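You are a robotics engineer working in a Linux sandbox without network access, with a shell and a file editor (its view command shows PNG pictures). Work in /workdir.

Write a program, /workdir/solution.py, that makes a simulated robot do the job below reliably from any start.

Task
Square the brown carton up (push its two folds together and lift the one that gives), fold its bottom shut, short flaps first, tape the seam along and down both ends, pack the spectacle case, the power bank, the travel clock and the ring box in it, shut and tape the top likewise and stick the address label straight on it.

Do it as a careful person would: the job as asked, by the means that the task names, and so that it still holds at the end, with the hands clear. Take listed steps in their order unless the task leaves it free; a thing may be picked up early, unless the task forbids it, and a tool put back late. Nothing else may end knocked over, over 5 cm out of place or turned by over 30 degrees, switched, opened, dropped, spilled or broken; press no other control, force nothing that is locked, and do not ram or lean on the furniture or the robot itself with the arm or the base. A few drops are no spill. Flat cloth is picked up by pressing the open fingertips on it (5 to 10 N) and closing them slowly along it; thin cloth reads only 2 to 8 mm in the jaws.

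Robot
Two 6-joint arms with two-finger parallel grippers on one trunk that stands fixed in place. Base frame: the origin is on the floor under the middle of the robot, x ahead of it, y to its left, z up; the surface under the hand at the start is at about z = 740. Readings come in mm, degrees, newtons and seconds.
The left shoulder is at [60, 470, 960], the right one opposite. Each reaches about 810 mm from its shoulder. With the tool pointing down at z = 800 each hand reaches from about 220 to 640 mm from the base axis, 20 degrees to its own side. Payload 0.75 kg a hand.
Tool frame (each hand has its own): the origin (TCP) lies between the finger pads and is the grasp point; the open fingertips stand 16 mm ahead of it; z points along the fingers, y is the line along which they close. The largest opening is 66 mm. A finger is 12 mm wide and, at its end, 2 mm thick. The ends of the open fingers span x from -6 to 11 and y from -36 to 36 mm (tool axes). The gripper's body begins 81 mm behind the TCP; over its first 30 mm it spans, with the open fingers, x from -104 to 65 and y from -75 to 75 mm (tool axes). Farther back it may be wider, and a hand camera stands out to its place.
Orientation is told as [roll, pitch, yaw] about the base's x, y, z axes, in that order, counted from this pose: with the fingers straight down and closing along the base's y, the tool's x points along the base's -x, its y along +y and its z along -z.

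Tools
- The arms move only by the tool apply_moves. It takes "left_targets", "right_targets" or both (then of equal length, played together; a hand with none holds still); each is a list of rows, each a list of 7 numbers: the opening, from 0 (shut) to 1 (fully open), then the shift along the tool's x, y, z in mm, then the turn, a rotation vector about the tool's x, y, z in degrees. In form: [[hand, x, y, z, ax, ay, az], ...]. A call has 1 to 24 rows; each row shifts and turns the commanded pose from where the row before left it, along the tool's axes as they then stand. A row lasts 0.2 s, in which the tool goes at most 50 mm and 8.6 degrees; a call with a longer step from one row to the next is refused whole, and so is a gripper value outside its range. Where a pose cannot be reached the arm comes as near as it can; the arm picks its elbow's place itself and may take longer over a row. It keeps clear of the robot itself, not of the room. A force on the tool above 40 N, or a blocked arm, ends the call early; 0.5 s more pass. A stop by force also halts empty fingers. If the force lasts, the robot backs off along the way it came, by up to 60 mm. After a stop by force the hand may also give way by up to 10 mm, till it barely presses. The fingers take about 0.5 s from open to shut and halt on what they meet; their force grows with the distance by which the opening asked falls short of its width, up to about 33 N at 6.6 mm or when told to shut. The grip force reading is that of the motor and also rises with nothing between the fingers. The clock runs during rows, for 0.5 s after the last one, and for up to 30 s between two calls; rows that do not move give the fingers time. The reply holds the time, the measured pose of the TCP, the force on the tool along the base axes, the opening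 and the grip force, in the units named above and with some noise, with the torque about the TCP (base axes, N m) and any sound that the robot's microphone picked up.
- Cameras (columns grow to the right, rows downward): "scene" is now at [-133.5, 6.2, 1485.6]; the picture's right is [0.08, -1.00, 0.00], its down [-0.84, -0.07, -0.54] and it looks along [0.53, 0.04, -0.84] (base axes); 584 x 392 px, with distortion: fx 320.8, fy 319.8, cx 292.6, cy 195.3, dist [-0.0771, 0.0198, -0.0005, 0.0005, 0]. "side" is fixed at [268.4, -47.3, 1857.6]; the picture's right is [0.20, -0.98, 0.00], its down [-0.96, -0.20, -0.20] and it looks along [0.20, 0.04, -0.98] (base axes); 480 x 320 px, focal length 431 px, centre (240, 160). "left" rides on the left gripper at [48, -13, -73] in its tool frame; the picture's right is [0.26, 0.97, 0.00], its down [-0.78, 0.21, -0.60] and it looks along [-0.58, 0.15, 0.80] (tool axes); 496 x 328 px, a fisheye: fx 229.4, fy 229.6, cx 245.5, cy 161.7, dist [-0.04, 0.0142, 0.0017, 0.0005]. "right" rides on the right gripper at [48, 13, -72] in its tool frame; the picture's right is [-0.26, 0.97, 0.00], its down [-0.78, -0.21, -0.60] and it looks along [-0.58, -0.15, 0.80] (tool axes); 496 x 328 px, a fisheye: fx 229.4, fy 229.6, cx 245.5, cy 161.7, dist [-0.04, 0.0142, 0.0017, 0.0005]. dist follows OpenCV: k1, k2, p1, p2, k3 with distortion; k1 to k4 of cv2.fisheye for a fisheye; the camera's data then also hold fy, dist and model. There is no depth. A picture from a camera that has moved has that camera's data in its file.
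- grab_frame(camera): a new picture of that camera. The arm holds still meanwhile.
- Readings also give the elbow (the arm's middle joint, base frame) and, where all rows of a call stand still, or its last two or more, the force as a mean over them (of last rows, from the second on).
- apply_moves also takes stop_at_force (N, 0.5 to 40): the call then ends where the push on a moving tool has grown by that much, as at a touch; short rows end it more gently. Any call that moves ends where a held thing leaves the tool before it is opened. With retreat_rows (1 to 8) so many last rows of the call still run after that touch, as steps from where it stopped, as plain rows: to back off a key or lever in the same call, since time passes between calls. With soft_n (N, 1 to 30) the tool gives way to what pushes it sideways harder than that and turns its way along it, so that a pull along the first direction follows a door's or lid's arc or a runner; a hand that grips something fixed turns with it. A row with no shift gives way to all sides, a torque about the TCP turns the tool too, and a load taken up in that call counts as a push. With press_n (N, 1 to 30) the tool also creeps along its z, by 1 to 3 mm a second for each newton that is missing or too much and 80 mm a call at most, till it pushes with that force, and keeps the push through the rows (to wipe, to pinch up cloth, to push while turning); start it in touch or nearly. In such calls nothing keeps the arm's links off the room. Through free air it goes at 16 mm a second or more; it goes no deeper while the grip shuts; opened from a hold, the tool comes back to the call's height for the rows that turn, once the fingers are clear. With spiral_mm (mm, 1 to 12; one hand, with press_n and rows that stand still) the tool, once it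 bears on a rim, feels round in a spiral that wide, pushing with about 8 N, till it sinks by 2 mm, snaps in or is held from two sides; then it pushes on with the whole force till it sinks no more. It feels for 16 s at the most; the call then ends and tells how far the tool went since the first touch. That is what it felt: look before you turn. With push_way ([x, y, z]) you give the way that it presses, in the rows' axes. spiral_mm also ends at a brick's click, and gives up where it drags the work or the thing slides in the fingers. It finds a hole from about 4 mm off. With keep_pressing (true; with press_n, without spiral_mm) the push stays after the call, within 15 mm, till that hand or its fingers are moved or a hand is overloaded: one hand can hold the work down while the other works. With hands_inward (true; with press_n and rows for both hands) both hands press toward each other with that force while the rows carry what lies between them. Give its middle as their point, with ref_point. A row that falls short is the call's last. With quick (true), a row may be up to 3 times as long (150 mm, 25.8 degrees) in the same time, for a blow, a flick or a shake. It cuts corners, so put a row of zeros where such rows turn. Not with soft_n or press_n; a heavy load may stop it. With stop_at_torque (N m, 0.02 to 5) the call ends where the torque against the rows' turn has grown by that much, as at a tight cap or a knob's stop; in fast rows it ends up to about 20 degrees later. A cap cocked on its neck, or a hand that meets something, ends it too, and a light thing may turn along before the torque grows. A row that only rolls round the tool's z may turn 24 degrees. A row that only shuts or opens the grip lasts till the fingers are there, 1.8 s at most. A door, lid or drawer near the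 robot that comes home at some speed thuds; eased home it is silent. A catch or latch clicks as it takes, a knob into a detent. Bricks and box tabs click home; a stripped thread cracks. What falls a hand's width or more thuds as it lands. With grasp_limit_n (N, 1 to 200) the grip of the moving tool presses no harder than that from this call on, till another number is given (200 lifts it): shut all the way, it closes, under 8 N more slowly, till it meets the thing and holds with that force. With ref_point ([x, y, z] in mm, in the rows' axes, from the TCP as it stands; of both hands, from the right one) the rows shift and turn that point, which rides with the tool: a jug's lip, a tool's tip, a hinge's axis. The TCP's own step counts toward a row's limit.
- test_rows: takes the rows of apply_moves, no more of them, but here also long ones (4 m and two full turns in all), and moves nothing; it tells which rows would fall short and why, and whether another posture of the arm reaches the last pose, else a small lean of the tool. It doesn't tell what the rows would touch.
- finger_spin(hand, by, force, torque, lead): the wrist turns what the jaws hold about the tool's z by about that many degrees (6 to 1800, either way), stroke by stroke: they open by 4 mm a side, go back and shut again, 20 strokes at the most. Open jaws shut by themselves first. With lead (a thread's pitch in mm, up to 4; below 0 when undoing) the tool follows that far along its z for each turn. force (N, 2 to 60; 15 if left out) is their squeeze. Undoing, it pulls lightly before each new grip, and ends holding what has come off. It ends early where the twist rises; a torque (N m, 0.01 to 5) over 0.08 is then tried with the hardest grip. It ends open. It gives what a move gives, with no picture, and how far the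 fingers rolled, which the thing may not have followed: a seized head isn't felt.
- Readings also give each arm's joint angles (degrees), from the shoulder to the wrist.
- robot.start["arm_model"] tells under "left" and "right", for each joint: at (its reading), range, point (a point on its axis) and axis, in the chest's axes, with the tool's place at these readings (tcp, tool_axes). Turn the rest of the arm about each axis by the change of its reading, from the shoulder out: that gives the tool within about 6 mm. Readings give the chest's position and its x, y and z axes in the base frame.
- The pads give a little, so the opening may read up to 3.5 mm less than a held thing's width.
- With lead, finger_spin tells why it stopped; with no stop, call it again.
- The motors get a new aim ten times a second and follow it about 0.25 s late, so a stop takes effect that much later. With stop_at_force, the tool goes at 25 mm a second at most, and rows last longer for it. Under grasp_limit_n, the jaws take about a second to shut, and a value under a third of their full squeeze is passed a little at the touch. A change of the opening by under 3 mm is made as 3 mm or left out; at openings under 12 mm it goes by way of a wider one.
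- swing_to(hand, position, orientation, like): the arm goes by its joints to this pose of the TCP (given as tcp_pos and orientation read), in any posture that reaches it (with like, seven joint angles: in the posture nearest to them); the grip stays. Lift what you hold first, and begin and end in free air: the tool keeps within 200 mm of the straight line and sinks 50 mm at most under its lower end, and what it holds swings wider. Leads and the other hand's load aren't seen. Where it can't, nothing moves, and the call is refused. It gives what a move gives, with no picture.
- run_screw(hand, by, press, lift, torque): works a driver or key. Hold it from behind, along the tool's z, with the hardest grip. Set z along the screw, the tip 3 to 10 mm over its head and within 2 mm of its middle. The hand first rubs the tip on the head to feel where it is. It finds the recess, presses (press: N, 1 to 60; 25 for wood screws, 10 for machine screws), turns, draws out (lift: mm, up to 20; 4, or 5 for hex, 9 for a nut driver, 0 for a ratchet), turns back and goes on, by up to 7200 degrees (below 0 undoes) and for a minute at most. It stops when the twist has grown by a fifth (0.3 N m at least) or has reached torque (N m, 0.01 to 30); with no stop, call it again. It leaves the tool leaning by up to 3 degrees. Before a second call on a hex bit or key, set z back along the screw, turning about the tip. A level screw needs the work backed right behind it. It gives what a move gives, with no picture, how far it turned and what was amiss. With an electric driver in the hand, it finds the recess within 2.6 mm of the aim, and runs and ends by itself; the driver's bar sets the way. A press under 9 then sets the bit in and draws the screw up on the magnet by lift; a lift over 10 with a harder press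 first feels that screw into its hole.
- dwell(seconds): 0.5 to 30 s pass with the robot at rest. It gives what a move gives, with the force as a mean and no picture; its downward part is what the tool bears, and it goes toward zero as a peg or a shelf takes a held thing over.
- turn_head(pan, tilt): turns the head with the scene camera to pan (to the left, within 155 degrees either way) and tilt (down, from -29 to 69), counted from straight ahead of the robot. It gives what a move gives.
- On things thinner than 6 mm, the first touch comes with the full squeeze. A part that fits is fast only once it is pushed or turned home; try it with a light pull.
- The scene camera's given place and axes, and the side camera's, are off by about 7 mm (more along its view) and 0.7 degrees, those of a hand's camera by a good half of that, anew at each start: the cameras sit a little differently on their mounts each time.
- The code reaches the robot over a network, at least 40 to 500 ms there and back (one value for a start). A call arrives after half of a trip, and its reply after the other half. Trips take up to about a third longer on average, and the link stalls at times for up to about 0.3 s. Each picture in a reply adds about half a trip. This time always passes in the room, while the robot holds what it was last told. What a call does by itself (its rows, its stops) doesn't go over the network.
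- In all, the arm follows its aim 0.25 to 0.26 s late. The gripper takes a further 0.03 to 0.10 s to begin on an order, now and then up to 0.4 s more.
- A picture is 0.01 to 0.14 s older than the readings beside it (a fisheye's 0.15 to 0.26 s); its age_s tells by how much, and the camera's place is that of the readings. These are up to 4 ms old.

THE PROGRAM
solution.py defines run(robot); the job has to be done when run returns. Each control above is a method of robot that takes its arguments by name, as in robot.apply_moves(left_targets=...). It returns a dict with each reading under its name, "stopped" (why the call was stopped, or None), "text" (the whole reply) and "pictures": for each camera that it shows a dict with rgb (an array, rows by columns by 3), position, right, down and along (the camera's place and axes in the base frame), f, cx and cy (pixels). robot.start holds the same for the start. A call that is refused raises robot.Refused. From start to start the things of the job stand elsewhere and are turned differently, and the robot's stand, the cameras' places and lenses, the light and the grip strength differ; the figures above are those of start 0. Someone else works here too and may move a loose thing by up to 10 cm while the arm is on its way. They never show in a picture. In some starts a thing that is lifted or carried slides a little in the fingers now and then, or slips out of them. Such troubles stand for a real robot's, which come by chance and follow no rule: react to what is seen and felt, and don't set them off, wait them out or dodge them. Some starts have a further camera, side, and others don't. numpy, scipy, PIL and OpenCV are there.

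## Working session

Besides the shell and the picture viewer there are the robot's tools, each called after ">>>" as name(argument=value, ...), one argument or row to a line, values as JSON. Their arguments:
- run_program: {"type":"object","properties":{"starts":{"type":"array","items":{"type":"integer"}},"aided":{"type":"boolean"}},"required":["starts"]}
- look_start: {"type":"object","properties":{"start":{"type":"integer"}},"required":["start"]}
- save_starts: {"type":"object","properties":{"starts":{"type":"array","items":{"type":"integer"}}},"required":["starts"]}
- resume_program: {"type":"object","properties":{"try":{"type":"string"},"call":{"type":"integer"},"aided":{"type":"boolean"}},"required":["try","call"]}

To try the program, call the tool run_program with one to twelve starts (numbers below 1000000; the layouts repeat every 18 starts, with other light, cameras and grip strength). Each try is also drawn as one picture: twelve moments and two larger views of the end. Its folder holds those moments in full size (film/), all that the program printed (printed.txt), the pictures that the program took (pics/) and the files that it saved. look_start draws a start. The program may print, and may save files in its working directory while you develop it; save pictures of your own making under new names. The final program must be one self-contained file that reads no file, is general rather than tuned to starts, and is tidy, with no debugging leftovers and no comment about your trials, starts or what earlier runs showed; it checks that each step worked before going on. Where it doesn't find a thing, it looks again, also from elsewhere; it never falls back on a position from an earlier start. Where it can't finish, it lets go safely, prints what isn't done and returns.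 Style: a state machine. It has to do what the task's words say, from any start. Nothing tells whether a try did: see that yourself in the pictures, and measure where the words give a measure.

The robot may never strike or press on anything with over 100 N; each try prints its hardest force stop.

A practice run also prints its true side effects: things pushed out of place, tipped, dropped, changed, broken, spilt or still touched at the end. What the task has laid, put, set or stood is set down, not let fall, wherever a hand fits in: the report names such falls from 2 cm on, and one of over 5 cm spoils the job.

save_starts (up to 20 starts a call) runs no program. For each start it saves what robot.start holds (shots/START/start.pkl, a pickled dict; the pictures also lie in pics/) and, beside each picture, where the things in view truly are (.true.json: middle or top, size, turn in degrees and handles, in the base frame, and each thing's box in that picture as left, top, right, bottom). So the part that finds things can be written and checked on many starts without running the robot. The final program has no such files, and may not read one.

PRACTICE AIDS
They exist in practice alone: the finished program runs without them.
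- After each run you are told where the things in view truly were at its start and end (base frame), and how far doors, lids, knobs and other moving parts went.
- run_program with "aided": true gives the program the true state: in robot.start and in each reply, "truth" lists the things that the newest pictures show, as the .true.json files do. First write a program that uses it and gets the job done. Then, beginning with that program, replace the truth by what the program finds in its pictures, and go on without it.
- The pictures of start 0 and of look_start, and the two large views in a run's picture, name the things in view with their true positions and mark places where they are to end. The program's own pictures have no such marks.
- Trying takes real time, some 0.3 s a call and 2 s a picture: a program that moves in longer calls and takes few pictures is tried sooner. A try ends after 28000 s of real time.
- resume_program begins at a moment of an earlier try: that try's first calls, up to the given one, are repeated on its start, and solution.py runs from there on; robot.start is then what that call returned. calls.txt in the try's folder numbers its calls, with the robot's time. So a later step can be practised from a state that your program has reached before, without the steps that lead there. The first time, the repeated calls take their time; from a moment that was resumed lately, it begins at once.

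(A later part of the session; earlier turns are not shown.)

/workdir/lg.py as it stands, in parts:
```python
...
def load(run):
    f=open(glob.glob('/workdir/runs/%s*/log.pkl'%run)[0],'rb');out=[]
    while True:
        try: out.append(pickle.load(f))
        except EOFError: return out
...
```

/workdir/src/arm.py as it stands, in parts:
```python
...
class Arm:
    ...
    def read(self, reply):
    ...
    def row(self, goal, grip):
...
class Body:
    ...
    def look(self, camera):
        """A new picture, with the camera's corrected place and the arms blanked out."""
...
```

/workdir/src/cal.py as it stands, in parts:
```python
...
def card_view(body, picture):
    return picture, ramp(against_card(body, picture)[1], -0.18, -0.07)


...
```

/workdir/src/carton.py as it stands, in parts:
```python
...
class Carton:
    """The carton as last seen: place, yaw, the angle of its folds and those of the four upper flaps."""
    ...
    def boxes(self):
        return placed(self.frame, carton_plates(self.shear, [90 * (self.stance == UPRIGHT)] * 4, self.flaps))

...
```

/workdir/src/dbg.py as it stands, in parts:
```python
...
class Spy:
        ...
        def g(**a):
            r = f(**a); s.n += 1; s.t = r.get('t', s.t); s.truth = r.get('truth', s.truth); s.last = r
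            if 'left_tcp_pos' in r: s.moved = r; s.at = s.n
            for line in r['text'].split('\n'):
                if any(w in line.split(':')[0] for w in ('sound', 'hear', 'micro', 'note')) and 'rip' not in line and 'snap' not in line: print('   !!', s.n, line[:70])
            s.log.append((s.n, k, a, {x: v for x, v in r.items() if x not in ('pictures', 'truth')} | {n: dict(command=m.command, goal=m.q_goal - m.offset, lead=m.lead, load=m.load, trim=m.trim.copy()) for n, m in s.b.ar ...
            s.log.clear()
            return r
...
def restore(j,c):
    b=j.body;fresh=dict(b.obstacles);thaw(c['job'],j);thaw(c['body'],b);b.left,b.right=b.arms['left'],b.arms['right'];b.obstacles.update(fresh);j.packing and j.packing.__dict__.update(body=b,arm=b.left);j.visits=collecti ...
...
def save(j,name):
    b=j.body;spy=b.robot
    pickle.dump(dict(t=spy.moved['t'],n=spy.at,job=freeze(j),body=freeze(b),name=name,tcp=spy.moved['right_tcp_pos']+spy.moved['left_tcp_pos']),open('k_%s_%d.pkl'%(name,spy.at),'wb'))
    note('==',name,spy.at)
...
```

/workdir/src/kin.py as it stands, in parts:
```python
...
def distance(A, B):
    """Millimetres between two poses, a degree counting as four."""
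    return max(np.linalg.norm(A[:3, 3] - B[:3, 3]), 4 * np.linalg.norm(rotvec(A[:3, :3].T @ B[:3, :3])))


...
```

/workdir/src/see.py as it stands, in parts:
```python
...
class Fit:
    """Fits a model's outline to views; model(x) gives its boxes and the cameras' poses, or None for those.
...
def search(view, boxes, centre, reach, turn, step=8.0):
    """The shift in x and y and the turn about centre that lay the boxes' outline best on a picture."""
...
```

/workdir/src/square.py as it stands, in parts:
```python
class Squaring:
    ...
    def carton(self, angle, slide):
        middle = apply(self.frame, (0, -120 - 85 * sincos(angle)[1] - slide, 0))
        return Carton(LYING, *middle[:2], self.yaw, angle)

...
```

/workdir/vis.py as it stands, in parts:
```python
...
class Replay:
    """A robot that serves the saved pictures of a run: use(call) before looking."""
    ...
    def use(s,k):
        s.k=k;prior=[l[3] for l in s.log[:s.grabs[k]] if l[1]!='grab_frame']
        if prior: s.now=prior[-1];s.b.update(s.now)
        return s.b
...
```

View /workdir/v/f.png

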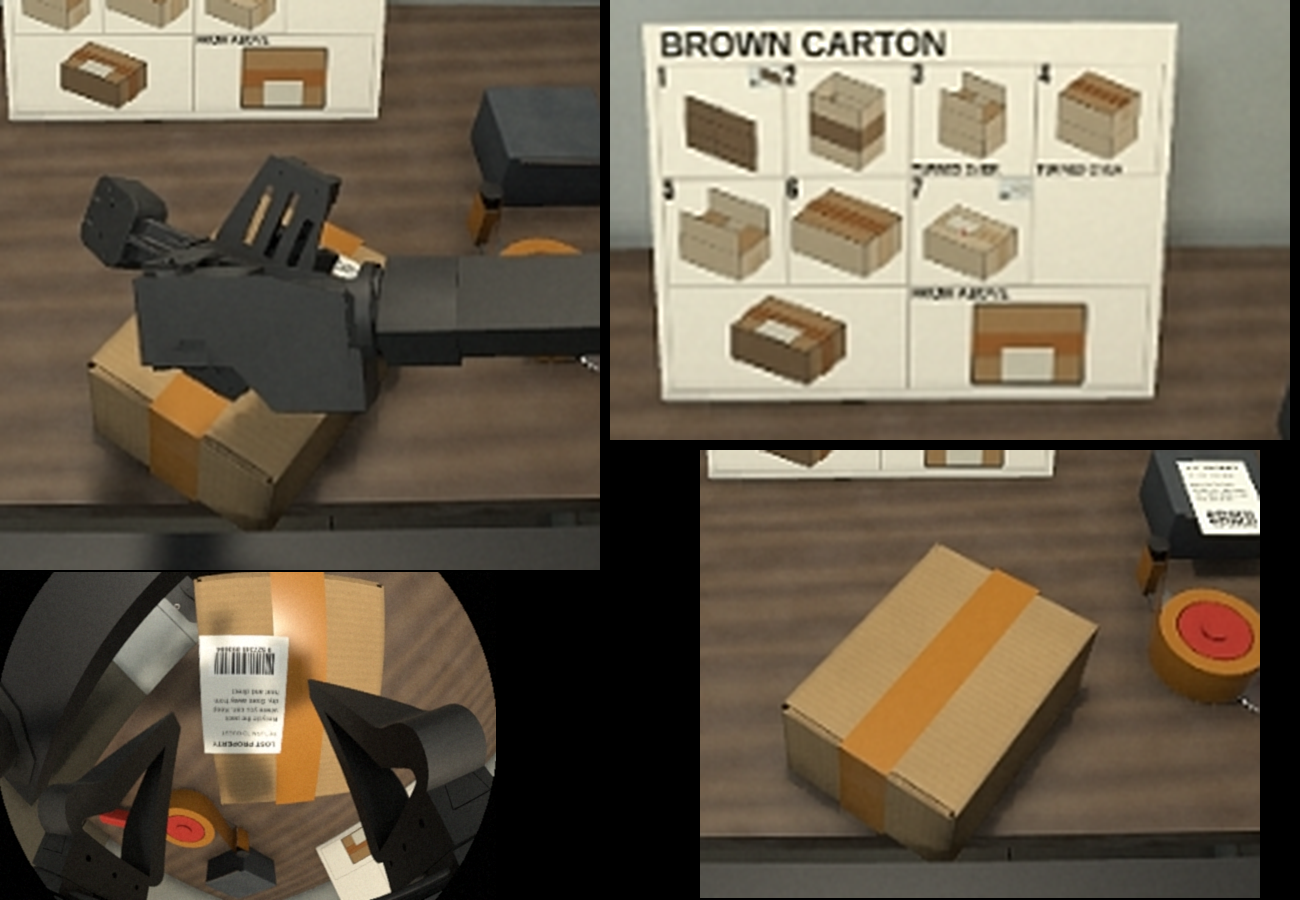

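```bash
cd /workdir && cat vis.py; cat lg.py; python3 lg.py 099_start76 511 520 r | cut -c1-200; python3 lg.py 099_start81 211 218 r | cut -c1-200; grep -n "gun\|seat" runs/099_start76/notes.txt | sed -n 1,30p | cut -c1-120;  grep -n "gun\|seat" runs/099_start81/notes.txt | sed -n 1,24p | cut -c1-120; head -14 runs/099_start88/notes.txt
```

```text
import os,sys;sys.argv[0].startswith("lg") or os.path.exists("/workdir/v/m.png") and os.remove("/workdir/v/m.png")
import dev;from dev import *
import pickle,glob,json,os
dev.load(*open('/workdir/parts.txt').read().split(),'dbg');globals().update({k:v for k,v in vars(dev).items() if not k.startswith('_')})
from lg import load as loadlog
class Replay:
    """A robot that serves the saved pictures of a run: use(call) before looking."""
    def __init__(s,run,ck=None):
        s.dir=glob.glob('/workdir/runs/%s*'%run)[0];s.log=loadlog(run);s.grabs=[i for i,l in enumerate(s.log) if l[1]=='grab_frame']
        fs=sorted(glob.glob(s.dir+'/pics/*.png'),key=lambda f:int(os.path.basename(f).split('_')[0]));s.files=fs[-len(s.grabs):]
        s.c=pickle.load(open(sorted(glob.glob('/workdir/runs/%s*/k_*.pkl'%(ck or run)))[0],'rb'));s.start=[l[3] for l in s.log if l[1]!='grab_frame'][0]
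        s.j=Job(s);restore(s.j,s.c);s.b=s.j.body
    def use(s,k):
        s.k=k;prior=[l[3] for l in s.log[:s.grabs[k]] if l[1]!='grab_frame']
        if prior: s.now=prior[-1];s.b.update(s.now)
        return s.b
    def dwell(s,seconds): return s.now
    def grab_frame(s,camera):
        f=s.files[s.k];assert camera in f,f;d=json.load(open(f[:-4]+'.json'));d['rgb']=cv2.imread(f)[...,::-1].copy()
        d.update(getattr(s,'lens',{}).get(camera,{}));return dict(pictures={camera:d})
def overlay(P,boxes,box=None,k=3,like=None):
    im=P.rgb[...,::-1].copy() if like is None else np.dstack([(like*255).astype('uint8')]*3)
    im=(255*(im/255.)**.7).astype('uint8');im[P.clear==0]//=2;im=cv2.resize(im,None,fx=k,fy=k,interpolation=cv2.INTER_CUBIC)
    for p in outline(P,boxes,4)[2]: cv2.circle(im,tuple(np.round((p+.5)*k-.5).astype(int)),1,(0,0,255),-1)
    return im if box is None else im[box[2]*k:box[3]*k,box[0]*k:box[1]*k]
import pickle,sys,glob,numpy as np
def load(run):
    f=open(glob.glob('/workdir/runs/%s*/log.pkl'%run)[0],'rb');out=[]
    while True:
        try: out.append(pickle.load(f))
        except EOFError: return out
if __name__=='__main__':
    np.set_printoptions(precision=1,suppress=True,linewidth=200)
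    for n,k,a,r in load(sys.argv[1]):
        if int(sys.argv[2])<=n<=int(sys.argv[3]) and k!='grab_frame':
            print(n,k,*[(h[0],len(a.get(h+'_targets',[])),r[h+'_tcp_pos'],r[h+'_contact_force'],r[h+'_width'],r[h+'_joint angles'] if sys.argv[5:] else '') for h in('left','right') if h[0] in sys.argv[4]],r['stopped'] or '')
511 apply_moves ('r', 3, [393.9, -427.5, 777.6], [-4.4, 2.4, 0.9], 65.9, '') 
512 apply_moves ('r', 6, [394.0, -427.4, 777.7], [-2.5, 0.8, -0.3], 21.8, '') 
513 apply_moves ('r', 10, [391.0, -426.3, 816.7], [-1.5, 2.0, -5.7], 21.8, '') 
514 apply_moves ('r', 9, [390.6, -423.5, 893.2], [-0.2, 0.5, -0.4], 0.0, '') stopped in row 6 (right hand): the held thing left the tool; the commanded pose is now the measured one
515 apply_moves ('r', 0, [390.6, -423.5, 893.2], [-1.6, 0.1, 0.0], 0.0, '') 
516 apply_moves ('r', 3, [388.7, -423.8, 890.0], [-0.6, 2.0, 0.0], 65.9, '') 
517 apply_moves ('r', 24, [381.6, -503.9, 1204.0], [0.5, -2.0, -7.0], 65.9, '') 
518 apply_moves ('r', 4, [364.1, -518.8, 1235.1], [-0.5, -0.9, -2.3], 65.9, '') 
519 swing_to ('r', 0, [364.1, -518.8, 1235.1], [1.9, 0.2, 2.5], 65.9, '') 
520 swing_to ('r', 0, [363.8, -521.6, 1235.3], [-0.7, 1.6, -6.4], 65.9, '') 
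211 apply_moves ('r', 3, [350.8, -461.9, 768.1], [-3.9, 0.9, 0.3], 65.6, '') 
212 apply_moves ('r', 6, [351.6, -462.3, 768.3], [-3.4, 0.5, 0.1], 21.8, '') 
213 apply_moves ('r', 10, [354.9, -463.6, 807.5], [4.5, -3.5, -8.5], 21.8, '') 
214 apply_moves ('r', 9, [355.2, -461.8, 866.1], [-1.4, 2.1, 0.4], 0.0, '') stopped in row 5 (right hand): the held thing left the tool; the commanded pose is now the measured one
215 apply_moves ('r', 0, [355.3, -461.9, 866.1], [-0.5, 2.6, 0.2], 0.0, '') 
216 apply_moves ('r', 3, [354.3, -462.3, 862.7], [4.1, -2.7, -2.0], 65.9, '') 
217 apply_moves ('r', 11, [308.1, -439.0, 926.3], [2.9, 0.6, -3.5], 65.9, '') 
218 apply_moves ('r', 24, [377.1, -377.2, 1069.9], [-9.4, -3.0, -7.3], 65.9, '') 
40:== take_gun 178
41:  gun scene [ 357.6 -456.9   45.8] 0.94/98
42:  gun off wall 0.0 [ 358. -457.   46.]
43:  gun right [ 354.8 -454.9   45.7] 0.76/150
44:  gun right [ 355.2 -454.7   45.7] 0.83/200
45:  seat [  2.   3. -12.] 0.60 [ 2.  3. -0.] 0.61 tilt 57 [42.  2.]
47:  seat [ 1. -4. -1.] 0.50 [ 3. -1. -2.] 0.50 tilt 59 [44. -1.]
75:== lay_gun 244
76:  seat [ 1.  5. -0.] 0.56 [ 4.  4. -2.] 0.58 tilt 59 [39.  1.]
95:  seat [-3.  4. -1.] 0.64 tilt 24 [19. 12.]
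105:  seat [ 2.  1. -6.] 0.41 tilt 31 [-12.  11.]
114:  seat [ 1.  2. -0.] 0.81 tilt 12 [-9. 12.]
122:  seat [0. 1. 2.] 0.91 tilt 17 [-0. 11.]
138:== take_gun 499
139:  gun scene [ 358.3 -458.6   45.4] 0.91/95
140:  gun off wall 0.0 [ 358. -459.   45.]
141:  gun right [ 355.5 -456.9   45.4] 0.78/155
142:  gun right [ 355.7 -456.4   45.3] 0.83/198
144:  gun scene [ 353.7 -477.5   45.3] 0.89/91
145:  gun off wall 0.0 [ 354. -477.   45.]
146:  gun right [ 351.  -475.3   45.2] 0.78/157
147:  gun right [ 350.9 -475.4   45.3] 0.84/201
148:  seat [  2.   2. -12.] 0.54 [ 3.  1. -0.] 0.63 tilt 57 [43.  0.]
150:  seat [ 2.  1. -0.] 0.49 [ 4.  2. -1.] 0.50 tilt 58 [41. -1.]
178:== lay_gun 585
179:  seat [ 2.  4. -1.] 0.69 [ 6.  6. -1.] 0.68 tilt 58 [37.  0.]
38:== take_gun 182
39:  gun scene [ 331.9 -527.3   53.8] 0.84/72
40:  gun off wall 26.0 [ 332. -527.   54.]
41:  gun right [ 326.  -523.5   53.1] 0.70/129
42:  gun right [ 326.2 -523.4   53.1] 0.77/173
43:  gun right [ 325.8 -497.    52.5] 0.81/177
44:  gun right [ 325.8 -496.8   52.4] 0.88/209
46:  gun scene [ 325.6 -531.1   49.2] 0.84/75
47:  gun off wall 25.0 [ 326. -531.   49.]
48:  gun right [ 319.6 -528.1   48.7] 0.68/133
49:  gun right [ 319.9 -527.8   48.8] 0.82/189
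50:  gun right [ 320.9 -502.7   48.4] 0.81/174
51:  gun right [ 320.9 -502.6   48.3] 0.85/201
52:  seat [ 2. -3. -1.] 0.56 [ 2. -3. 11.] 0.57 tilt 46 [45. -1.]
55:  seat [ 0. -1. -1.] 0.45 [ 2. -4. 11.] 0.46 tilt 46 [46. -2.]
82:== lay_gun 302
83:  seat [ 7.  9. -9.] 0.63 [9. 5. 1.] 0.64 tilt 56 [35. -3.]
102:  seat [ 3.  1. -1.] 0.75 tilt 24 [26. 12.]
112:  seat [ 1.  1. -2.] 0.92 tilt 27 [-11.  12.]
121:  seat [2. 5. 8.] 0.65 tilt 4 [-10.  14.]
129:  seat [-1.  1.  3.] 0.75 tilt 18 [-1. 11.]
145:== take_gun 552
146:  gun scene [ 331.  -496.8   52.7] 0.80/71
147:  gun off wall 0.0 [ 331. -497.   53.]
cal 1.02 0.22
  see 384 -40 16 2 0.90/88
== square 51
  see 385 -40 16 2 0.87/66
  z 745.0 751.6 405.3
1.7
7.4
  see 381 -27 16 24 0.77/66
== square 75
  see 396 -28 15 19 0.64/42
  see 395 -27 15 20 -5 5 2 0 0.74/64
  see 396 -28 14 20 0.70/47
  see 395 -76 13 95 0.83/92
== square 113
```

```bash
cd /workdir && cat > c1.py <<'EOF'
from vis import *
import sys
rng=np.random.default_rng(0);out=[]
def fit_at(view,carton,start,spread,reaches):
    return Fit(lambda x:(Carton(carton.stance,*x).boxes(),None),[view],start,spread,reaches)
for s in sys.argv[1:]:
    R=Replay('099_start'+s)
    cks=sorted(glob.glob(R.dir+'/k_*.pkl'),key=lambda f:int(f[:-4].split('_')[-1]));ns=[int(f[:-4].split('_')[-1]) for f in cks]
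    for f,n in zip(cks,ns):
        c=pickle.load(open(f,'rb'))
        if c['name'] not in('square','stand','fold_short','fold_long','tape','flip','stow','lay_label'): continue
        if c['name'] in('square','stand') and ns.count(n)>1 and not (c['name']=='stand' and c['job']['carton']['stance']=='lying'): continue
        restore(R.j,c);k=[k for k,i in enumerate(R.grabs) if R.log[i][0]>n and R.log[i][2]['camera']=='scene'][0]
        b=R.use(k);view=card_view(b,b.look('scene'));true=R.j.carton;row=[]
        for d in (0,25,55):
            a=rng.uniform(0,6.28);g=Carton(true.stance,*(true.x+np.r_[d*np.cos(a),d*np.sin(a),np.zeros(6)]))
            here=fit_at(view,g,g.x,[3,3,1,1,1,1,1,1],(3,3))
            st=g.x+np.r_[search(view,g.boxes(),g.middle,110,27),np.zeros(5)]
            seen=fit_at(view,g,st,[15,15,5,3,1,1,1,1],(8,5,3,3))
            row.append((distance(Carton(g.stance,*seen.x).frame,g.frame),here.agreed,here.share,seen.agreed,seen.share))
        out.append((s,c['name'],n,row))
pickle.dump(out,open('/tmp/c1_%s.pkl'%sys.argv[1],'wb'))
EOF
export OMP_NUM_THREADS=1 OPENBLAS_NUM_THREADS=1; (python3 c1.py 72 73 74 75 76 77 > /tmp/a.txt 2>&1 & python3 c1.py 81 83 84 85 87 88 > /tmp/b.txt 2>&1; wait); tail -3 /tmp/a.txt /tmp/b.txt; cat > c2.py <<'EOF'
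import pickle,glob,numpy as np
o=sum((pickle.load(open(f,'rb')) for f in glob.glob('/tmp/c1_*.pkl')),[])
for name in dict.fromkeys(r[1] for r in o):
    a=np.array([r[3] for r in o if r[1]==name]);print(name,len(a))
    for i,l in enumerate(('stay','25','55')):
        x=a[:,i];ratio=x[:,1]/np.maximum(x[:,3],1)
        print('   %4s dist %s here.share %s here.agreed %s seen.share %s ratio %s'%(l,*[np.percentile(v,(0,50,100)).round(k) for v,k in((x[:,0],0),(x[:,2],2),(x[:,1],0),(x[:,4],2),(ratio,2))]))
EOF
python3 c2.py
```

```text
square 26
   stay dist [0. 0. 1.] here.share [0.72 0.92 0.99] here.agreed [ 66.  96. 115.] seen.share [0.73 0.92 0.98] ratio [0.99 1.   1.04]
     25 dist [25. 25. 25.] here.share [0.38 0.79 1.  ] here.agreed [ 43.  80. 116.] seen.share [0.73 0.92 0.99] ratio [0.54 0.88 1.08]
     55 dist [44. 55. 55.] here.share [0.   0.24 0.59] here.agreed [ 0. 23. 55.] seen.share [0.72 0.92 0.99] ratio [0.   0.25 0.6 ]
stand 24
   stay dist [0. 1. 1.] here.share [0.62 0.74 0.86] here.agreed [ 65.  78. 110.] seen.share [0.59 0.74 0.86] ratio [0.98 1.   1.06]
     25 dist [24. 25. 26.] here.share [0.19 0.56 0.82] here.agreed [21. 58. 95.] seen.share [0.61 0.74 0.86] ratio [0.26 0.78 1.01]
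     55 dist [53. 55. 56.] here.share [0.   0.13 0.41] here.agreed [ 0. 12. 40.] seen.share [0.58 0.74 0.86] ratio [0.   0.16 0.55]
fold_short 48
   stay dist [0. 0. 3.] here.share [0.59 0.79 0.9 ] here.agreed [ 63.  88. 159.] seen.share [0.6  0.8  0.91] ratio [0.94 1.   1.15]
     25 dist [24. 25. 26.] here.share [0.2  0.62 0.87] here.agreed [ 21.  70. 132.] seen.share [0.63 0.8  0.9 ] ratio [0.24 0.82 1.12]
     55 dist [54. 55. 57.] here.share [0.   0.15 0.55] here.agreed [ 0. 14. 57.] seen.share [0.59 0.8  0.9 ] ratio [0.   0.14 0.6 ]
fold_long 24
   stay dist [0. 0. 1.] here.share [0.68 0.78 0.87] here.agreed [ 86. 102. 147.] seen.share [0.68 0.77 0.86] ratio [0.99 1.   1.02]
     25 dist [25. 25. 25.] here.share [0.12 0.7  0.81] here.agreed [ 14.  87. 131.] seen.share [0.68 0.78 0.88] ratio [0.15 0.87 1.09]
     55 dist [54. 55. 55.] here.share [0.   0.16 0.34] here.agreed [ 0. 18. 29.] seen.share [0.68 0.77 0.86] ratio [0.   0.19 0.33]
tape 24
   stay dist [0. 2. 7.] here.share [0.69 0.8  0.92] here.agreed [39. 52. 74.] seen.share [0.73 0.8  0.91] ratio [0.9  1.   1.04]
     25 dist [22. 25. 29.] here.share [0.16 0.45 0.74] here.agreed [ 8. 32. 64.] seen.share [0.73 0.81 0.91] ratio [0.2  0.58 0.96]
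     55 dist [53. 56. 59.] here.share [0.   0.14 0.51] here.agreed [ 0.  7. 20.] seen.share [0.72 0.8  0.9 ] ratio [0.   0.14 0.41]
flip 13
   stay dist [0. 1. 2.] here.share [0.68 0.76 0.83] here.agreed [52. 73. 80.] seen.share [0.7  0.76 0.86] ratio [0.95 1.   1.03]
     25 dist [24. 25. 26.] here.share [0.23 0.57 0.74] here.agreed [18. 50. 72.] seen.share [0.7  0.76 0.86] ratio [0.29 0.83 1.01]
     55 dist [54. 55. 55.] here.share [0.   0.15 0.26] here.agreed [ 0. 10. 18.] seen.share [0.7  0.75 0.86] ratio [0.   0.16 0.25]
stow 48
   stay dist [0. 1. 3.] here.share [0.71 0.81 0.95] here.agreed [48. 70. 90.] seen.share [0.68 0.82 0.95] ratio [0.85 1.   1.32]
     25 dist [23. 25. 28.] here.share [0.02 0.63 0.9 ] here.agreed [ 2. 50. 81.] seen.share [0.68 0.82 0.96] ratio [0.02 0.72 1.44]
     55 dist [53. 55. 58.] here.share [0.   0.08 0.69] here.agreed [ 0.  5. 56.] seen.share [0.68 0.82 0.96] ratio [0.   0.07 0.89]
lay_label 12
   stay dist [ 2. 11. 19.] here.share [0.54 0.64 0.85] here.agreed [12. 14. 22.] seen.share [0.6  0.76 0.88] ratio [0.7  0.87 1.05]
     25 dist [19. 25. 31.] here.share [0.12 0.24 0.43] here.agreed [2. 6. 8.] seen.share [0.62 0.73 0.84] ratio [0.11 0.38 0.53]
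     55 dist [50. 57. 63.] here.share [0.   0.12 0.53] here.agreed [ 0.  2. 10.] seen.share [0.47 0.72 0.96] ratio [0.   0.1  0.67]tail: option used in invalid context -- 3
```

```bash
cd /workdir && grep -n -A8 "== fold_short 4" runs/099_start84/notes.txt | cut -c1-100 | head -30; python3 lg.py 099_start84 452 466 lr | cut -c1-190; ls runs/099_start84/pics | grep "^4[6-9].*png"
```

```text
126:== fold_short 444
127-  rooms [(20, 0, 1), (18, -22, 1)]
128-  see 383 -10 168 90 0.79/46
129-  held 2.5 2.5 -2.0 -6.0
130-  see 359 -85 143 90 0.68/60
131:== fold_short 459
132-  see 357 -88 144 89 -1 0 1 0 0.72/64
133-  see 357 -91 146 86 0.56/30
134-  fold 5.7
135-  see 357 -87 143 87 0 87 -3 87 0.78/86
136-== fold_long 487
137-  see 357 -87 143 87 0.76/74
138-  fold 4.7
139-  see 355 -87 143 88 50 88 53 88 0.79/82
452 apply_moves ('l', 15, [264.8, -5.5, 914.0], [-2.5, 5.7, -5.2], 2.5, '') ('r', 15, [447.7, -170.6, 912.0], [0.7, 0.9, -5.3], 2.5, '') 
453 apply_moves ('l', 3, [263.9, -7.2, 914.9], [2.7, -5.4, -0.6], 2.5, '') ('r', 3, [447.6, -171.2, 915.4], [5.5, 2.8, -3.6], 2.5, '') 
454 apply_moves ('l', 0, [263.7, -6.9, 915.0], [-0.9, 2.9, -4.2], 2.5, '') ('r', 3, [448.2, -170.5, 919.2], [5.6, 2.0, -4.2], 2.5, '') 
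455 apply_moves ('l', 8, [264.0, -7.2, 895.8], [-1.7, 5.3, -2.3], 2.5, '') ('r', 8, [449.2, -170.1, 905.1], [1.1, -1.2, -3.4], 2.5, '') 
456 apply_moves ('l', 5, [263.2, -7.6, 896.1], [0.2, 0.5, -0.9], 39.5, '') ('r', 5, [448.5, -168.7, 905.3], [5.3, 2.7, -0.5], 39.5, '') 
457 apply_moves ('l', 7, [262.7, -8.7, 950.7], [-2.2, 3.5, -3.1], 39.5, '') ('r', 7, [446.2, -166.9, 959.7], [1.5, 2.1, -0.4], 39.5, '') 
458 apply_moves ('l', 24, [407.9, 477.9, 1216.6], [7.9, -0.4, 5.5], 39.5, '') ('r', 24, [400.3, -492.4, 1214.2], [3.2, 0.5, -4.2], 39.5, '') 
459 apply_moves ('l', 5, [372.1, 525.7, 1235.9], [1.4, 0.3, 1.4], 39.5, '') ('r', 5, [365.5, -520.1, 1237.6], [2.3, -0.3, 3.0], 39.5, '') 
461 apply_moves ('l', 24, [344.2, 109.1, 1010.9], [-5.3, 12.0, -2.9], 0.0, '') ('r', 24, [517.4, -219.3, 1024.3], [-2.4, -1.0, 2.4], 0.0, '') 
462 apply_moves ('l', 7, [258.9, 39.7, 957.6], [0.6, -1.8, -0.3], 0.0, '') ('r', 7, [504.2, -150.5, 962.0], [2.4, 1.3, 1.1], 0.0, '') 
464 apply_moves ('l', 3, [258.7, 39.7, 957.5], [1.7, -6.3, 2.7], 65.8, '') ('r', 0, [503.9, -150.5, 961.8], [2.1, 0.8, -0.1], 0.0, '') 
465 apply_moves ('l', 0, [258.6, 39.8, 957.4], [1.3, -5.4, 0.5], 65.8, '') ('r', 3, [504.1, -150.0, 961.9], [4.5, 2.4, 0.5], 65.8, '') 
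466 apply_moves ('l', 24, [415.4, 455.2, 1195.1], [9.3, -2.2, 6.3], 65.8, '') ('r', 24, [424.6, -471.6, 1200.4], [7.8, -0.8, 2.7], 65.8, '') 
461_left.png
464_left.png
476_left.png
477_scene.png
488_scene.png
491_scene.png
```

```bash
cd /workdir && python3 - <<'EOF'
s=open('c1.py').read()
s=s.replace("restore(R.j,c);k=[k for k,i in enumerate(R.grabs) if R.log[i][0]>n and","restore(R.j,c);m=[l[0] for l in R.log if l[0]>n and l[1]=='apply_moves'][0];k=[k for k,i in enumerate(R.grabs) if R.log[i][0]>m and")
open('c1.py','w').write(s)
EOF
export OMP_NUM_THREADS=1 OPENBLAS_NUM_THREADS=1; (python3 c1.py 72 73 74 75 76 77 > /tmp/a.txt 2>&1 & python3 c1.py 81 83 84 85 87 88 > /tmp/b.txt 2>&1; wait); cat /tmp/a.txt /tmp/b.txt; python3 c2.py; python3 -c "
from PIL import Image
d='runs/099_start84/pics/'
import glob
fs=[f for f in sorted(glob.glob(d+'*_scene.png')) if 488<=int(f.split('/')[-1][:3])<=505][:4];print(fs)
W=Image.new('RGB',(1200,900))
for i,f in enumerate(fs): W.paste(Image.open(f).convert('RGB').crop((200,110,440,290)).resize((600,450),Image.LANCZOS),(i%2*600,i//2*450))
W.save('v/f.png')"
```

```text
square 26
   stay dist [ 0.  1. 16.] here.share [0.62 0.89 0.98] here.agreed [ 43.  76. 102.] seen.share [0.62 0.88 0.98] ratio [0.89 1.   1.18]
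     25 dist [24. 25. 40.] here.share [0.22 0.65 0.95] here.agreed [22. 58. 95.] seen.share [0.6  0.87 0.98] ratio [0.33 0.76 1.  ]
     55 dist [41. 55. 56.] here.share [0.   0.15 0.63] here.agreed [ 0. 12. 51.] seen.share [0.62 0.88 0.98] ratio [0.   0.14 0.66]
stand 24
   stay dist [0. 2. 8.] here.share [0.55 0.73 0.87] here.agreed [41. 50. 74.] seen.share [0.56 0.72 0.87] ratio [0.96 1.   1.07]
     25 dist [20. 26. 33.] here.share [0.15 0.56 0.81] here.agreed [ 9. 35. 64.] seen.share [0.57 0.74 0.87] ratio [0.19 0.75 1.2 ]
     55 dist [49. 55. 59.] here.share [0.   0.12 0.48] here.agreed [ 0.  8. 38.] seen.share [0.58 0.73 0.87] ratio [0.   0.15 0.77]
fold_short 48
   stay dist [ 0.  2. 10.] here.share [0.46 0.74 0.91] here.agreed [24. 58. 99.] seen.share [0.43 0.75 0.91] ratio [0.79 1.   1.15]
     25 dist [22. 25. 30.] here.share [0.08 0.44 0.81] here.agreed [ 5. 33. 82.] seen.share [0.42 0.75 0.92] ratio [0.09 0.63 1.12]
     55 dist [52. 55. 59.] here.share [0.   0.07 0.74] here.agreed [ 0.  4. 42.] seen.share [0.42 0.75 0.92] ratio [0.   0.09 0.84]
fold_long 24
   stay dist [0. 1. 3.] here.share [0.71 0.77 0.82] here.agreed [ 73.  96. 136.] seen.share [0.71 0.78 0.84] ratio [0.93 0.99 1.04]
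     25 dist [24. 25. 27.] here.share [0.14 0.69 0.81] here.agreed [ 16.  82. 129.] seen.share [0.71 0.78 0.84] ratio [0.19 0.89 1.09]
     55 dist [54. 55. 56.] here.share [0.   0.18 0.36] here.agreed [ 0. 20. 30.] seen.share [0.71 0.78 0.84] ratio [0.   0.22 0.33]
tape 24
   stay dist [0. 2. 7.] here.share [0.69 0.8  0.92] here.agreed [39. 52. 74.] seen.share [0.73 0.8  0.91] ratio [0.9  1.   1.04]
     25 dist [22. 25. 29.] here.share [0.16 0.45 0.74] here.agreed [ 8. 32. 64.] seen.share [0.73 0.81 0.91] ratio [0.2  0.58 0.96]
     55 dist [53. 56. 59.] here.share [0.   0.14 0.51] here.agreed [ 0.  7. 20.] seen.share [0.72 0.8  0.9 ] ratio [0.   0.14 0.41]
flip 13
   stay dist [0. 1. 2.] here.share [0.68 0.76 0.83] here.agreed [52. 71. 80.] seen.share [0.7  0.75 0.86] ratio [0.95 1.01 1.03]
     25 dist [24. 25. 26.] here.share [0.23 0.57 0.74] here.agreed [18. 45. 72.] seen.share [0.7  0.76 0.86] ratio [0.29 0.79 1.01]
     55 dist [54. 55. 55.] here.share [0.   0.15 0.26] here.agreed [ 0. 10. 18.] seen.share [0.7  0.74 0.86] ratio [0.   0.16 0.28]
stow 48
   stay dist [0. 1. 3.] here.share [0.71 0.81 0.95] here.agreed [48. 70. 90.] seen.share [0.68 0.82 0.95] ratio [0.85 1.   1.32]
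     25 dist [23. 25. 28.] here.share [0.02 0.63 0.9 ] here.agreed [ 2. 50. 81.] seen.share [0.68 0.82 0.96] ratio [0.02 0.72 1.44]
     55 dist [53. 55. 58.] here.share [0.   0.08 0.69] here.agreed [ 0.  5. 56.] seen.share [0.68 0.82 0.96] ratio [0.   0.07 0.89]
lay_label 12
   stay dist [ 2. 11. 19.] here.share [0.54 0.64 0.85] here.agreed [12. 14. 22.] seen.share [0.6  0.76 0.88] ratio [0.7  0.87 1.05]
     25 dist [19. 25. 31.] here.share [0.12 0.24 0.43] here.agreed [2. 6. 8.] seen.share [0.62 0.73 0.84] ratio [0.11 0.38 0.53]
     55 dist [50. 57. 63.] here.share [0.   0.12 0.53] here.agreed [ 0.  2. 10.] seen.share [0.47 0.72 0.96] ratio [0.   0.1  0.67]
['runs/099_start84/pics/488_scene.png', 'runs/099_start84/pics/491_scene.png', 'runs/099_start84/pics/503_scene.png']
```

View /workdir/v/f.png

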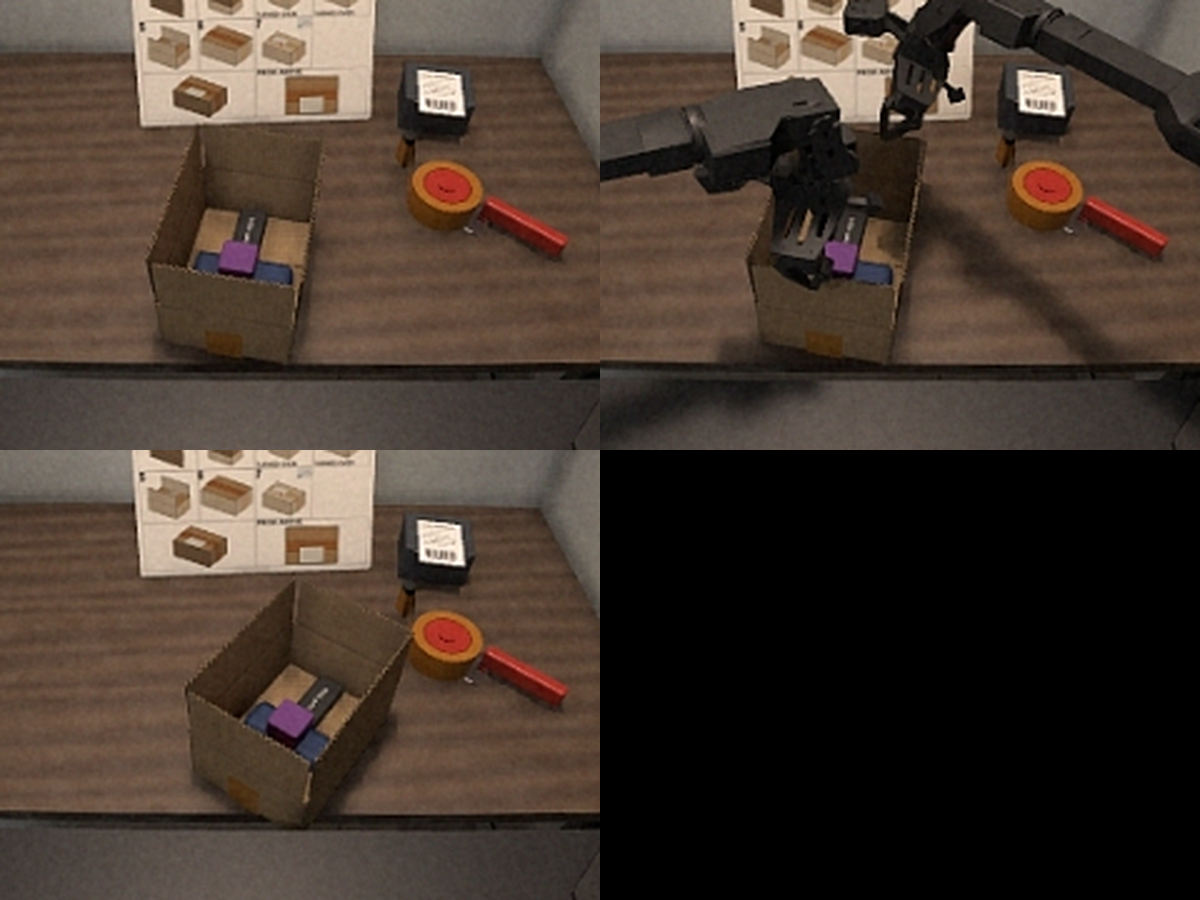

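```bash
cd /workdir && sed -n 1,60p src/kin.py; cat src/cam.py; cat mk.sh dev.py; grep -n "note(\|print\|rep(\|REP\|world(\|tight(\|warned" src/{kin,cam,see,arm,cal,carton,square,carry,fold,gun,tape,goods,label,job}.py | wc -l; cat runs/099_*/notes.txt | grep -c "TIGHT\|ROOM"; cat runs/099_*/notes.txt | grep "TIGHT\|ROOM\|shove" | cut -c1-80
```

```text
import collections
import math
import re
import cv2
import numpy as np
from scipy.optimize import least_squares
from scipy.spatial.transform import Rotation

X, Y, Z = np.eye(3)
DOWN = np.diag([-1.0, 1.0, -1.0])
SIDE = {"left": 1.0, "right": -1.0}


def vec(*v):
    return np.array(v, float)


def unit(v):
    return np.asarray(v, float) / max(np.linalg.norm(v), 1e-12)


def rot(axis, degrees):
    return cv2.Rodrigues(unit(axis) * math.radians(degrees))[0]


def rotvec(R):
    return np.degrees(Rotation.from_matrix(R).as_rotvec())


def from_rotvec(v):
    return cv2.Rodrigues(np.radians(np.asarray(v, float)))[0]


def pose(p, R=None):
    T = np.eye(4)
    T[:3, 3] = p
    if R is not None:
        T[:3, :3] = R
    return T


def inv(T):
    return pose(-T[:3, :3].T @ T[:3, 3], T[:3, :3].T)


def apply(T, p):
    return np.asarray(p, float) @ T[:3, :3].T + T[:3, 3]


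def from_rpy(rpy):
    return rot(Z, rpy[2]) @ rot(Y, rpy[1]) @ rot(X, rpy[0]) @ DOWN


def to_rpy(R):
    return Rotation.from_matrix(R @ DOWN.T).as_euler("xyz", degrees=True)


def aim(z, y):
    """Tool axes with the fingers along z, closing as nearly along y as can be."""
    z = unit(z)
class Picture:
    """A camera picture with its lens and its place in the base frame."""

    def __init__(self, data):
        self.rgb = np.asarray(data["rgb"])
        axes = np.column_stack([data["right"], data["down"], data["along"]])
        u, _, v = np.linalg.svd(axes)
        self.T = pose(data["position"], u @ v)
        self.focal = vec(data["f"], data.get("fy", data["f"]))
        self.centre = vec(data["cx"], data["cy"])
        self.dist = np.asarray(data.get("dist", np.zeros(5)), float)
        self.fisheye = data.get("model") == "fisheye"
        self.size = vec(self.rgb.shape[1], self.rgb.shape[0])
        self.clear = np.zeros(self.rgb.shape[:2], np.float32)
        self.clear[2:-2, 2:-2] = 1
        if self.fisheye:
            v, u = np.indices(self.clear.shape)
            self.clear[np.hypot(u - self.centre[0], v - self.centre[1]) > 0.485 * self.size[0]] = 0

    def shows(self, pixels):
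        u, v = np.round(np.clip(pixels, 0, self.size - 1)).astype(int).T
        return self.clear[v, u] > 0

    def project(self, points, T=None):
        c = apply(inv(self.T if T is None else T), np.atleast_2d(points))
        k = self.dist
        if self.fisheye:
            r = np.maximum(np.hypot(c[..., 0], c[..., 1]), 1e-9)
            t = np.minimum(np.arctan2(r, c[..., 2]), 1.8)
            t2 = t * t
            xy = c[..., :2] * (t * (1 + t2 * (k[0] + t2 * (k[1] + t2 * (k[2] + t2 * k[3])))) / r)[..., None]
        else:
            x, y = np.moveaxis(np.clip(c[..., :2] / np.maximum(c[..., 2:], 1e-3), -3, 3), -1, 0)
            r2 = x * x + y * y
            g = 1 + r2 * (k[0] + r2 * (k[1] + r2 * k[4]))
            xy = np.stack([x * g + 2 * k[2] * x * y + k[3] * (r2 + 2 * x * x),
                           y * g + k[2] * (r2 + 2 * y * y) + 2 * k[3] * x * y], -1)
        return xy * self.focal + self.centre

    def rays(self, pixels):
        xy = ((np.atleast_2d(pixels) - self.centre) / self.focal).astype(float)
        if self.fisheye:
            d = np.maximum(np.linalg.norm(xy, axis=1), 1e-9)
            t, k = d.copy(), self.dist
            for _ in range(8):
                t2 = t * t
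                t = d / (1 + t2 * (k[0] + t2 * (k[1] + t2 * (k[2] + t2 * k[3]))))
            c = np.column_stack([xy * (np.sin(t) / d)[:, None], np.cos(t)])
        else:
            xy = cv2.undistortPoints(xy[:, None], np.eye(3), self.dist)[:, 0]
            c = np.column_stack([xy, np.ones(len(xy))])
            c /= np.linalg.norm(c, axis=1)[:, None]
        return c @ self.T[:3, :3].T

    def on_level(self, pixels, z):
        d = self.rays(pixels)
        return self.T[:3, 3] + d * ((z - self.T[2, 3]) / np.minimum(d[:, 2], -1e-3))[:, None]
#!/bin/bash
cd /workdir; out=""; for f in "$@"; do out="$out src/$f.py"; done
python3 - $out <<'P'
import sys
open('solution.py','w').write('\n\n'.join(open(f).read().strip('\n')+'\n' for f in sys.argv[1:]))
P
python3 -m py_compile solution.py
import sys,pickle,json,glob
def load(*names):
    for n in names: exec(compile(open(f'/workdir/src/{n}.py').read(),f'/workdir/src/{n}.py','exec'),globals())
load('kin','cam')
from mont import mont
np.set_printoptions(precision=2,suppress=True,linewidth=220)
def loadpic(f):
    d=json.load(open(f.replace('.png','.json')));d['rgb']=cv2.imread(f)[:,:,::-1].copy();return d
def draw(im,P,pts,col,T=None,s=1,closed=True):
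    pts=np.asarray(pts,float);n=len(pts)
    for i in range(n if closed else n-1):
        uv=P.project(np.linspace(pts[i],pts[(i+1)%n],12),T)
        cv2.polylines(im,[np.round(((uv+.5)*s-.5)*16).clip(-1e6,1e6).astype(np.int32)],False,col,1,cv2.LINE_AA,4)
def ortho(P,z,x0=0,x1=1000,y0=-750,y1=650,s=0.7,grid=100):
    yy,xx=np.meshgrid(np.arange(y1,y0,-1/s),np.arange(x1,x0,-1/s))
    uv=P.project(np.stack([xx,yy,np.full_like(xx,z)],-1).reshape(-1,3)).reshape(xx.shape+(2,)).astype(np.float32)
    im=cv2.remap(P.rgb[:,:,::-1],uv[...,0],uv[...,1],cv2.INTER_CUBIC);im=(255*(im/255.)**.7).astype(np.uint8)
    if grid:
      for x in range(-(-x0//grid)*grid,x1,grid):
        cv2.putText(im,str(x),(0,int((x1-x)*s)+3),0,.35,(0,255,0))
        for y in range(-(-y0//grid)*grid,y1,grid): cv2.circle(im,(int((y1-y)*s),int((x1-x)*s)),1,(0,0,255),-1)
      for y in range(-(-y0//grid)*grid,y1,grid): cv2.putText(im,str(y),(int((y1-y)*s)-10,25),0,.35,(0,255,0))
    return im
44
34
TIGHT 122 left -4 carton 14 [ 81  43 101 -94  72 144]
TIGHT 122 right -3 carton 17 [ 77  12 134 -77  59 141]
TIGHT 289 right 0 carton 19 [ 48  12 158 -10 -67 161]
TIGHT 101 left -2 carton 17 [ 84  31  99 -68  66 124]
TIGHT 101 right 0 carton 17 [ 79  10 138 -80  57 142]
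TIGHT 272 right -2 carton 19 [ 50   9 159  -6 -68 160]
TIGHT 101 left 0 carton 16 [ 88  38  79 -50  80 117]
TIGHT 101 right -11 carton 9 [  74   -4  149 -100   49  148]
TIGHT 267 right -2 carton 19 [ 44   9 159 -14 -68 161]
TIGHT 105 left -2 deck 10 [ 83  36 110 -96  72 146]
TIGHT 105 right -6 carton 17 [ 83  13 133 -70  65 142]
TIGHT 120 left -2 deck 30 [ 79  21 137 -95  74 153]
TIGHT 120 right -3 deck 29 [ 79  19 141 -95  75 156]
TIGHT 270 right -1 carton 19 [ 49   9 158  -8 -67 160]
TIGHT 254 right -1 wall 23 [-28  -7 145  63  50  58]
TIGHT 329 right -1 carton 19 [ 48  10 158  -8 -68 160]
TIGHT 103 right -2 carton 16 [ 86  11 127 -55  66 133]
TIGHT 268 right 0 carton 19 [ 48  12 158  -8 -67 160]
TIGHT 105 right -11 carton 16 [ 87  -4 143 -84  56 145]
TIGHT 121 left 0 deck 32 [ 79  20 136 -94  75 152]
TIGHT 121 right -1 deck 31 [ 77  19 142 -97  74 156]
TIGHT 274 right 0 carton 19 [ 49  12 158  -8 -67 159]
TIGHT 103 left -2 carton 17 [ 87  27 108 -69  64 128]
TIGHT 103 right -7 carton 17 [ 88  13 133 -70  64 141]
TIGHT 117 left -2 deck 30 [ 79  21 137 -95  74 153]
TIGHT 117 right -2 deck 30 [ 78  19 142 -96  74 156]
  shove left True 20
  shove right True 20
ROOM left 2 [ 40.  -4. 150. -18.  11.  25.]
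TIGHT 103 left -6 carton 14 [ 82  42 105 -93  74 146]
TIGHT 103 right -2 carton 17 [ 77  14 131 -77  59 139]
TIGHT 277 right -1 carton 19 [ 48   9 159  -8 -68 160]
TIGHT 114 right -14 carton 10 [ 80  -5 150 -94  51 148]
TIGHT 129 left 0 deck 32 [ 79  21 136 -94  74 152]
TIGHT 129 right 0 deck 32 [ 77  19 142 -97  74 157]
TIGHT 300 right -2 carton 19 [ 47  10 159 -10 -68 160]
```

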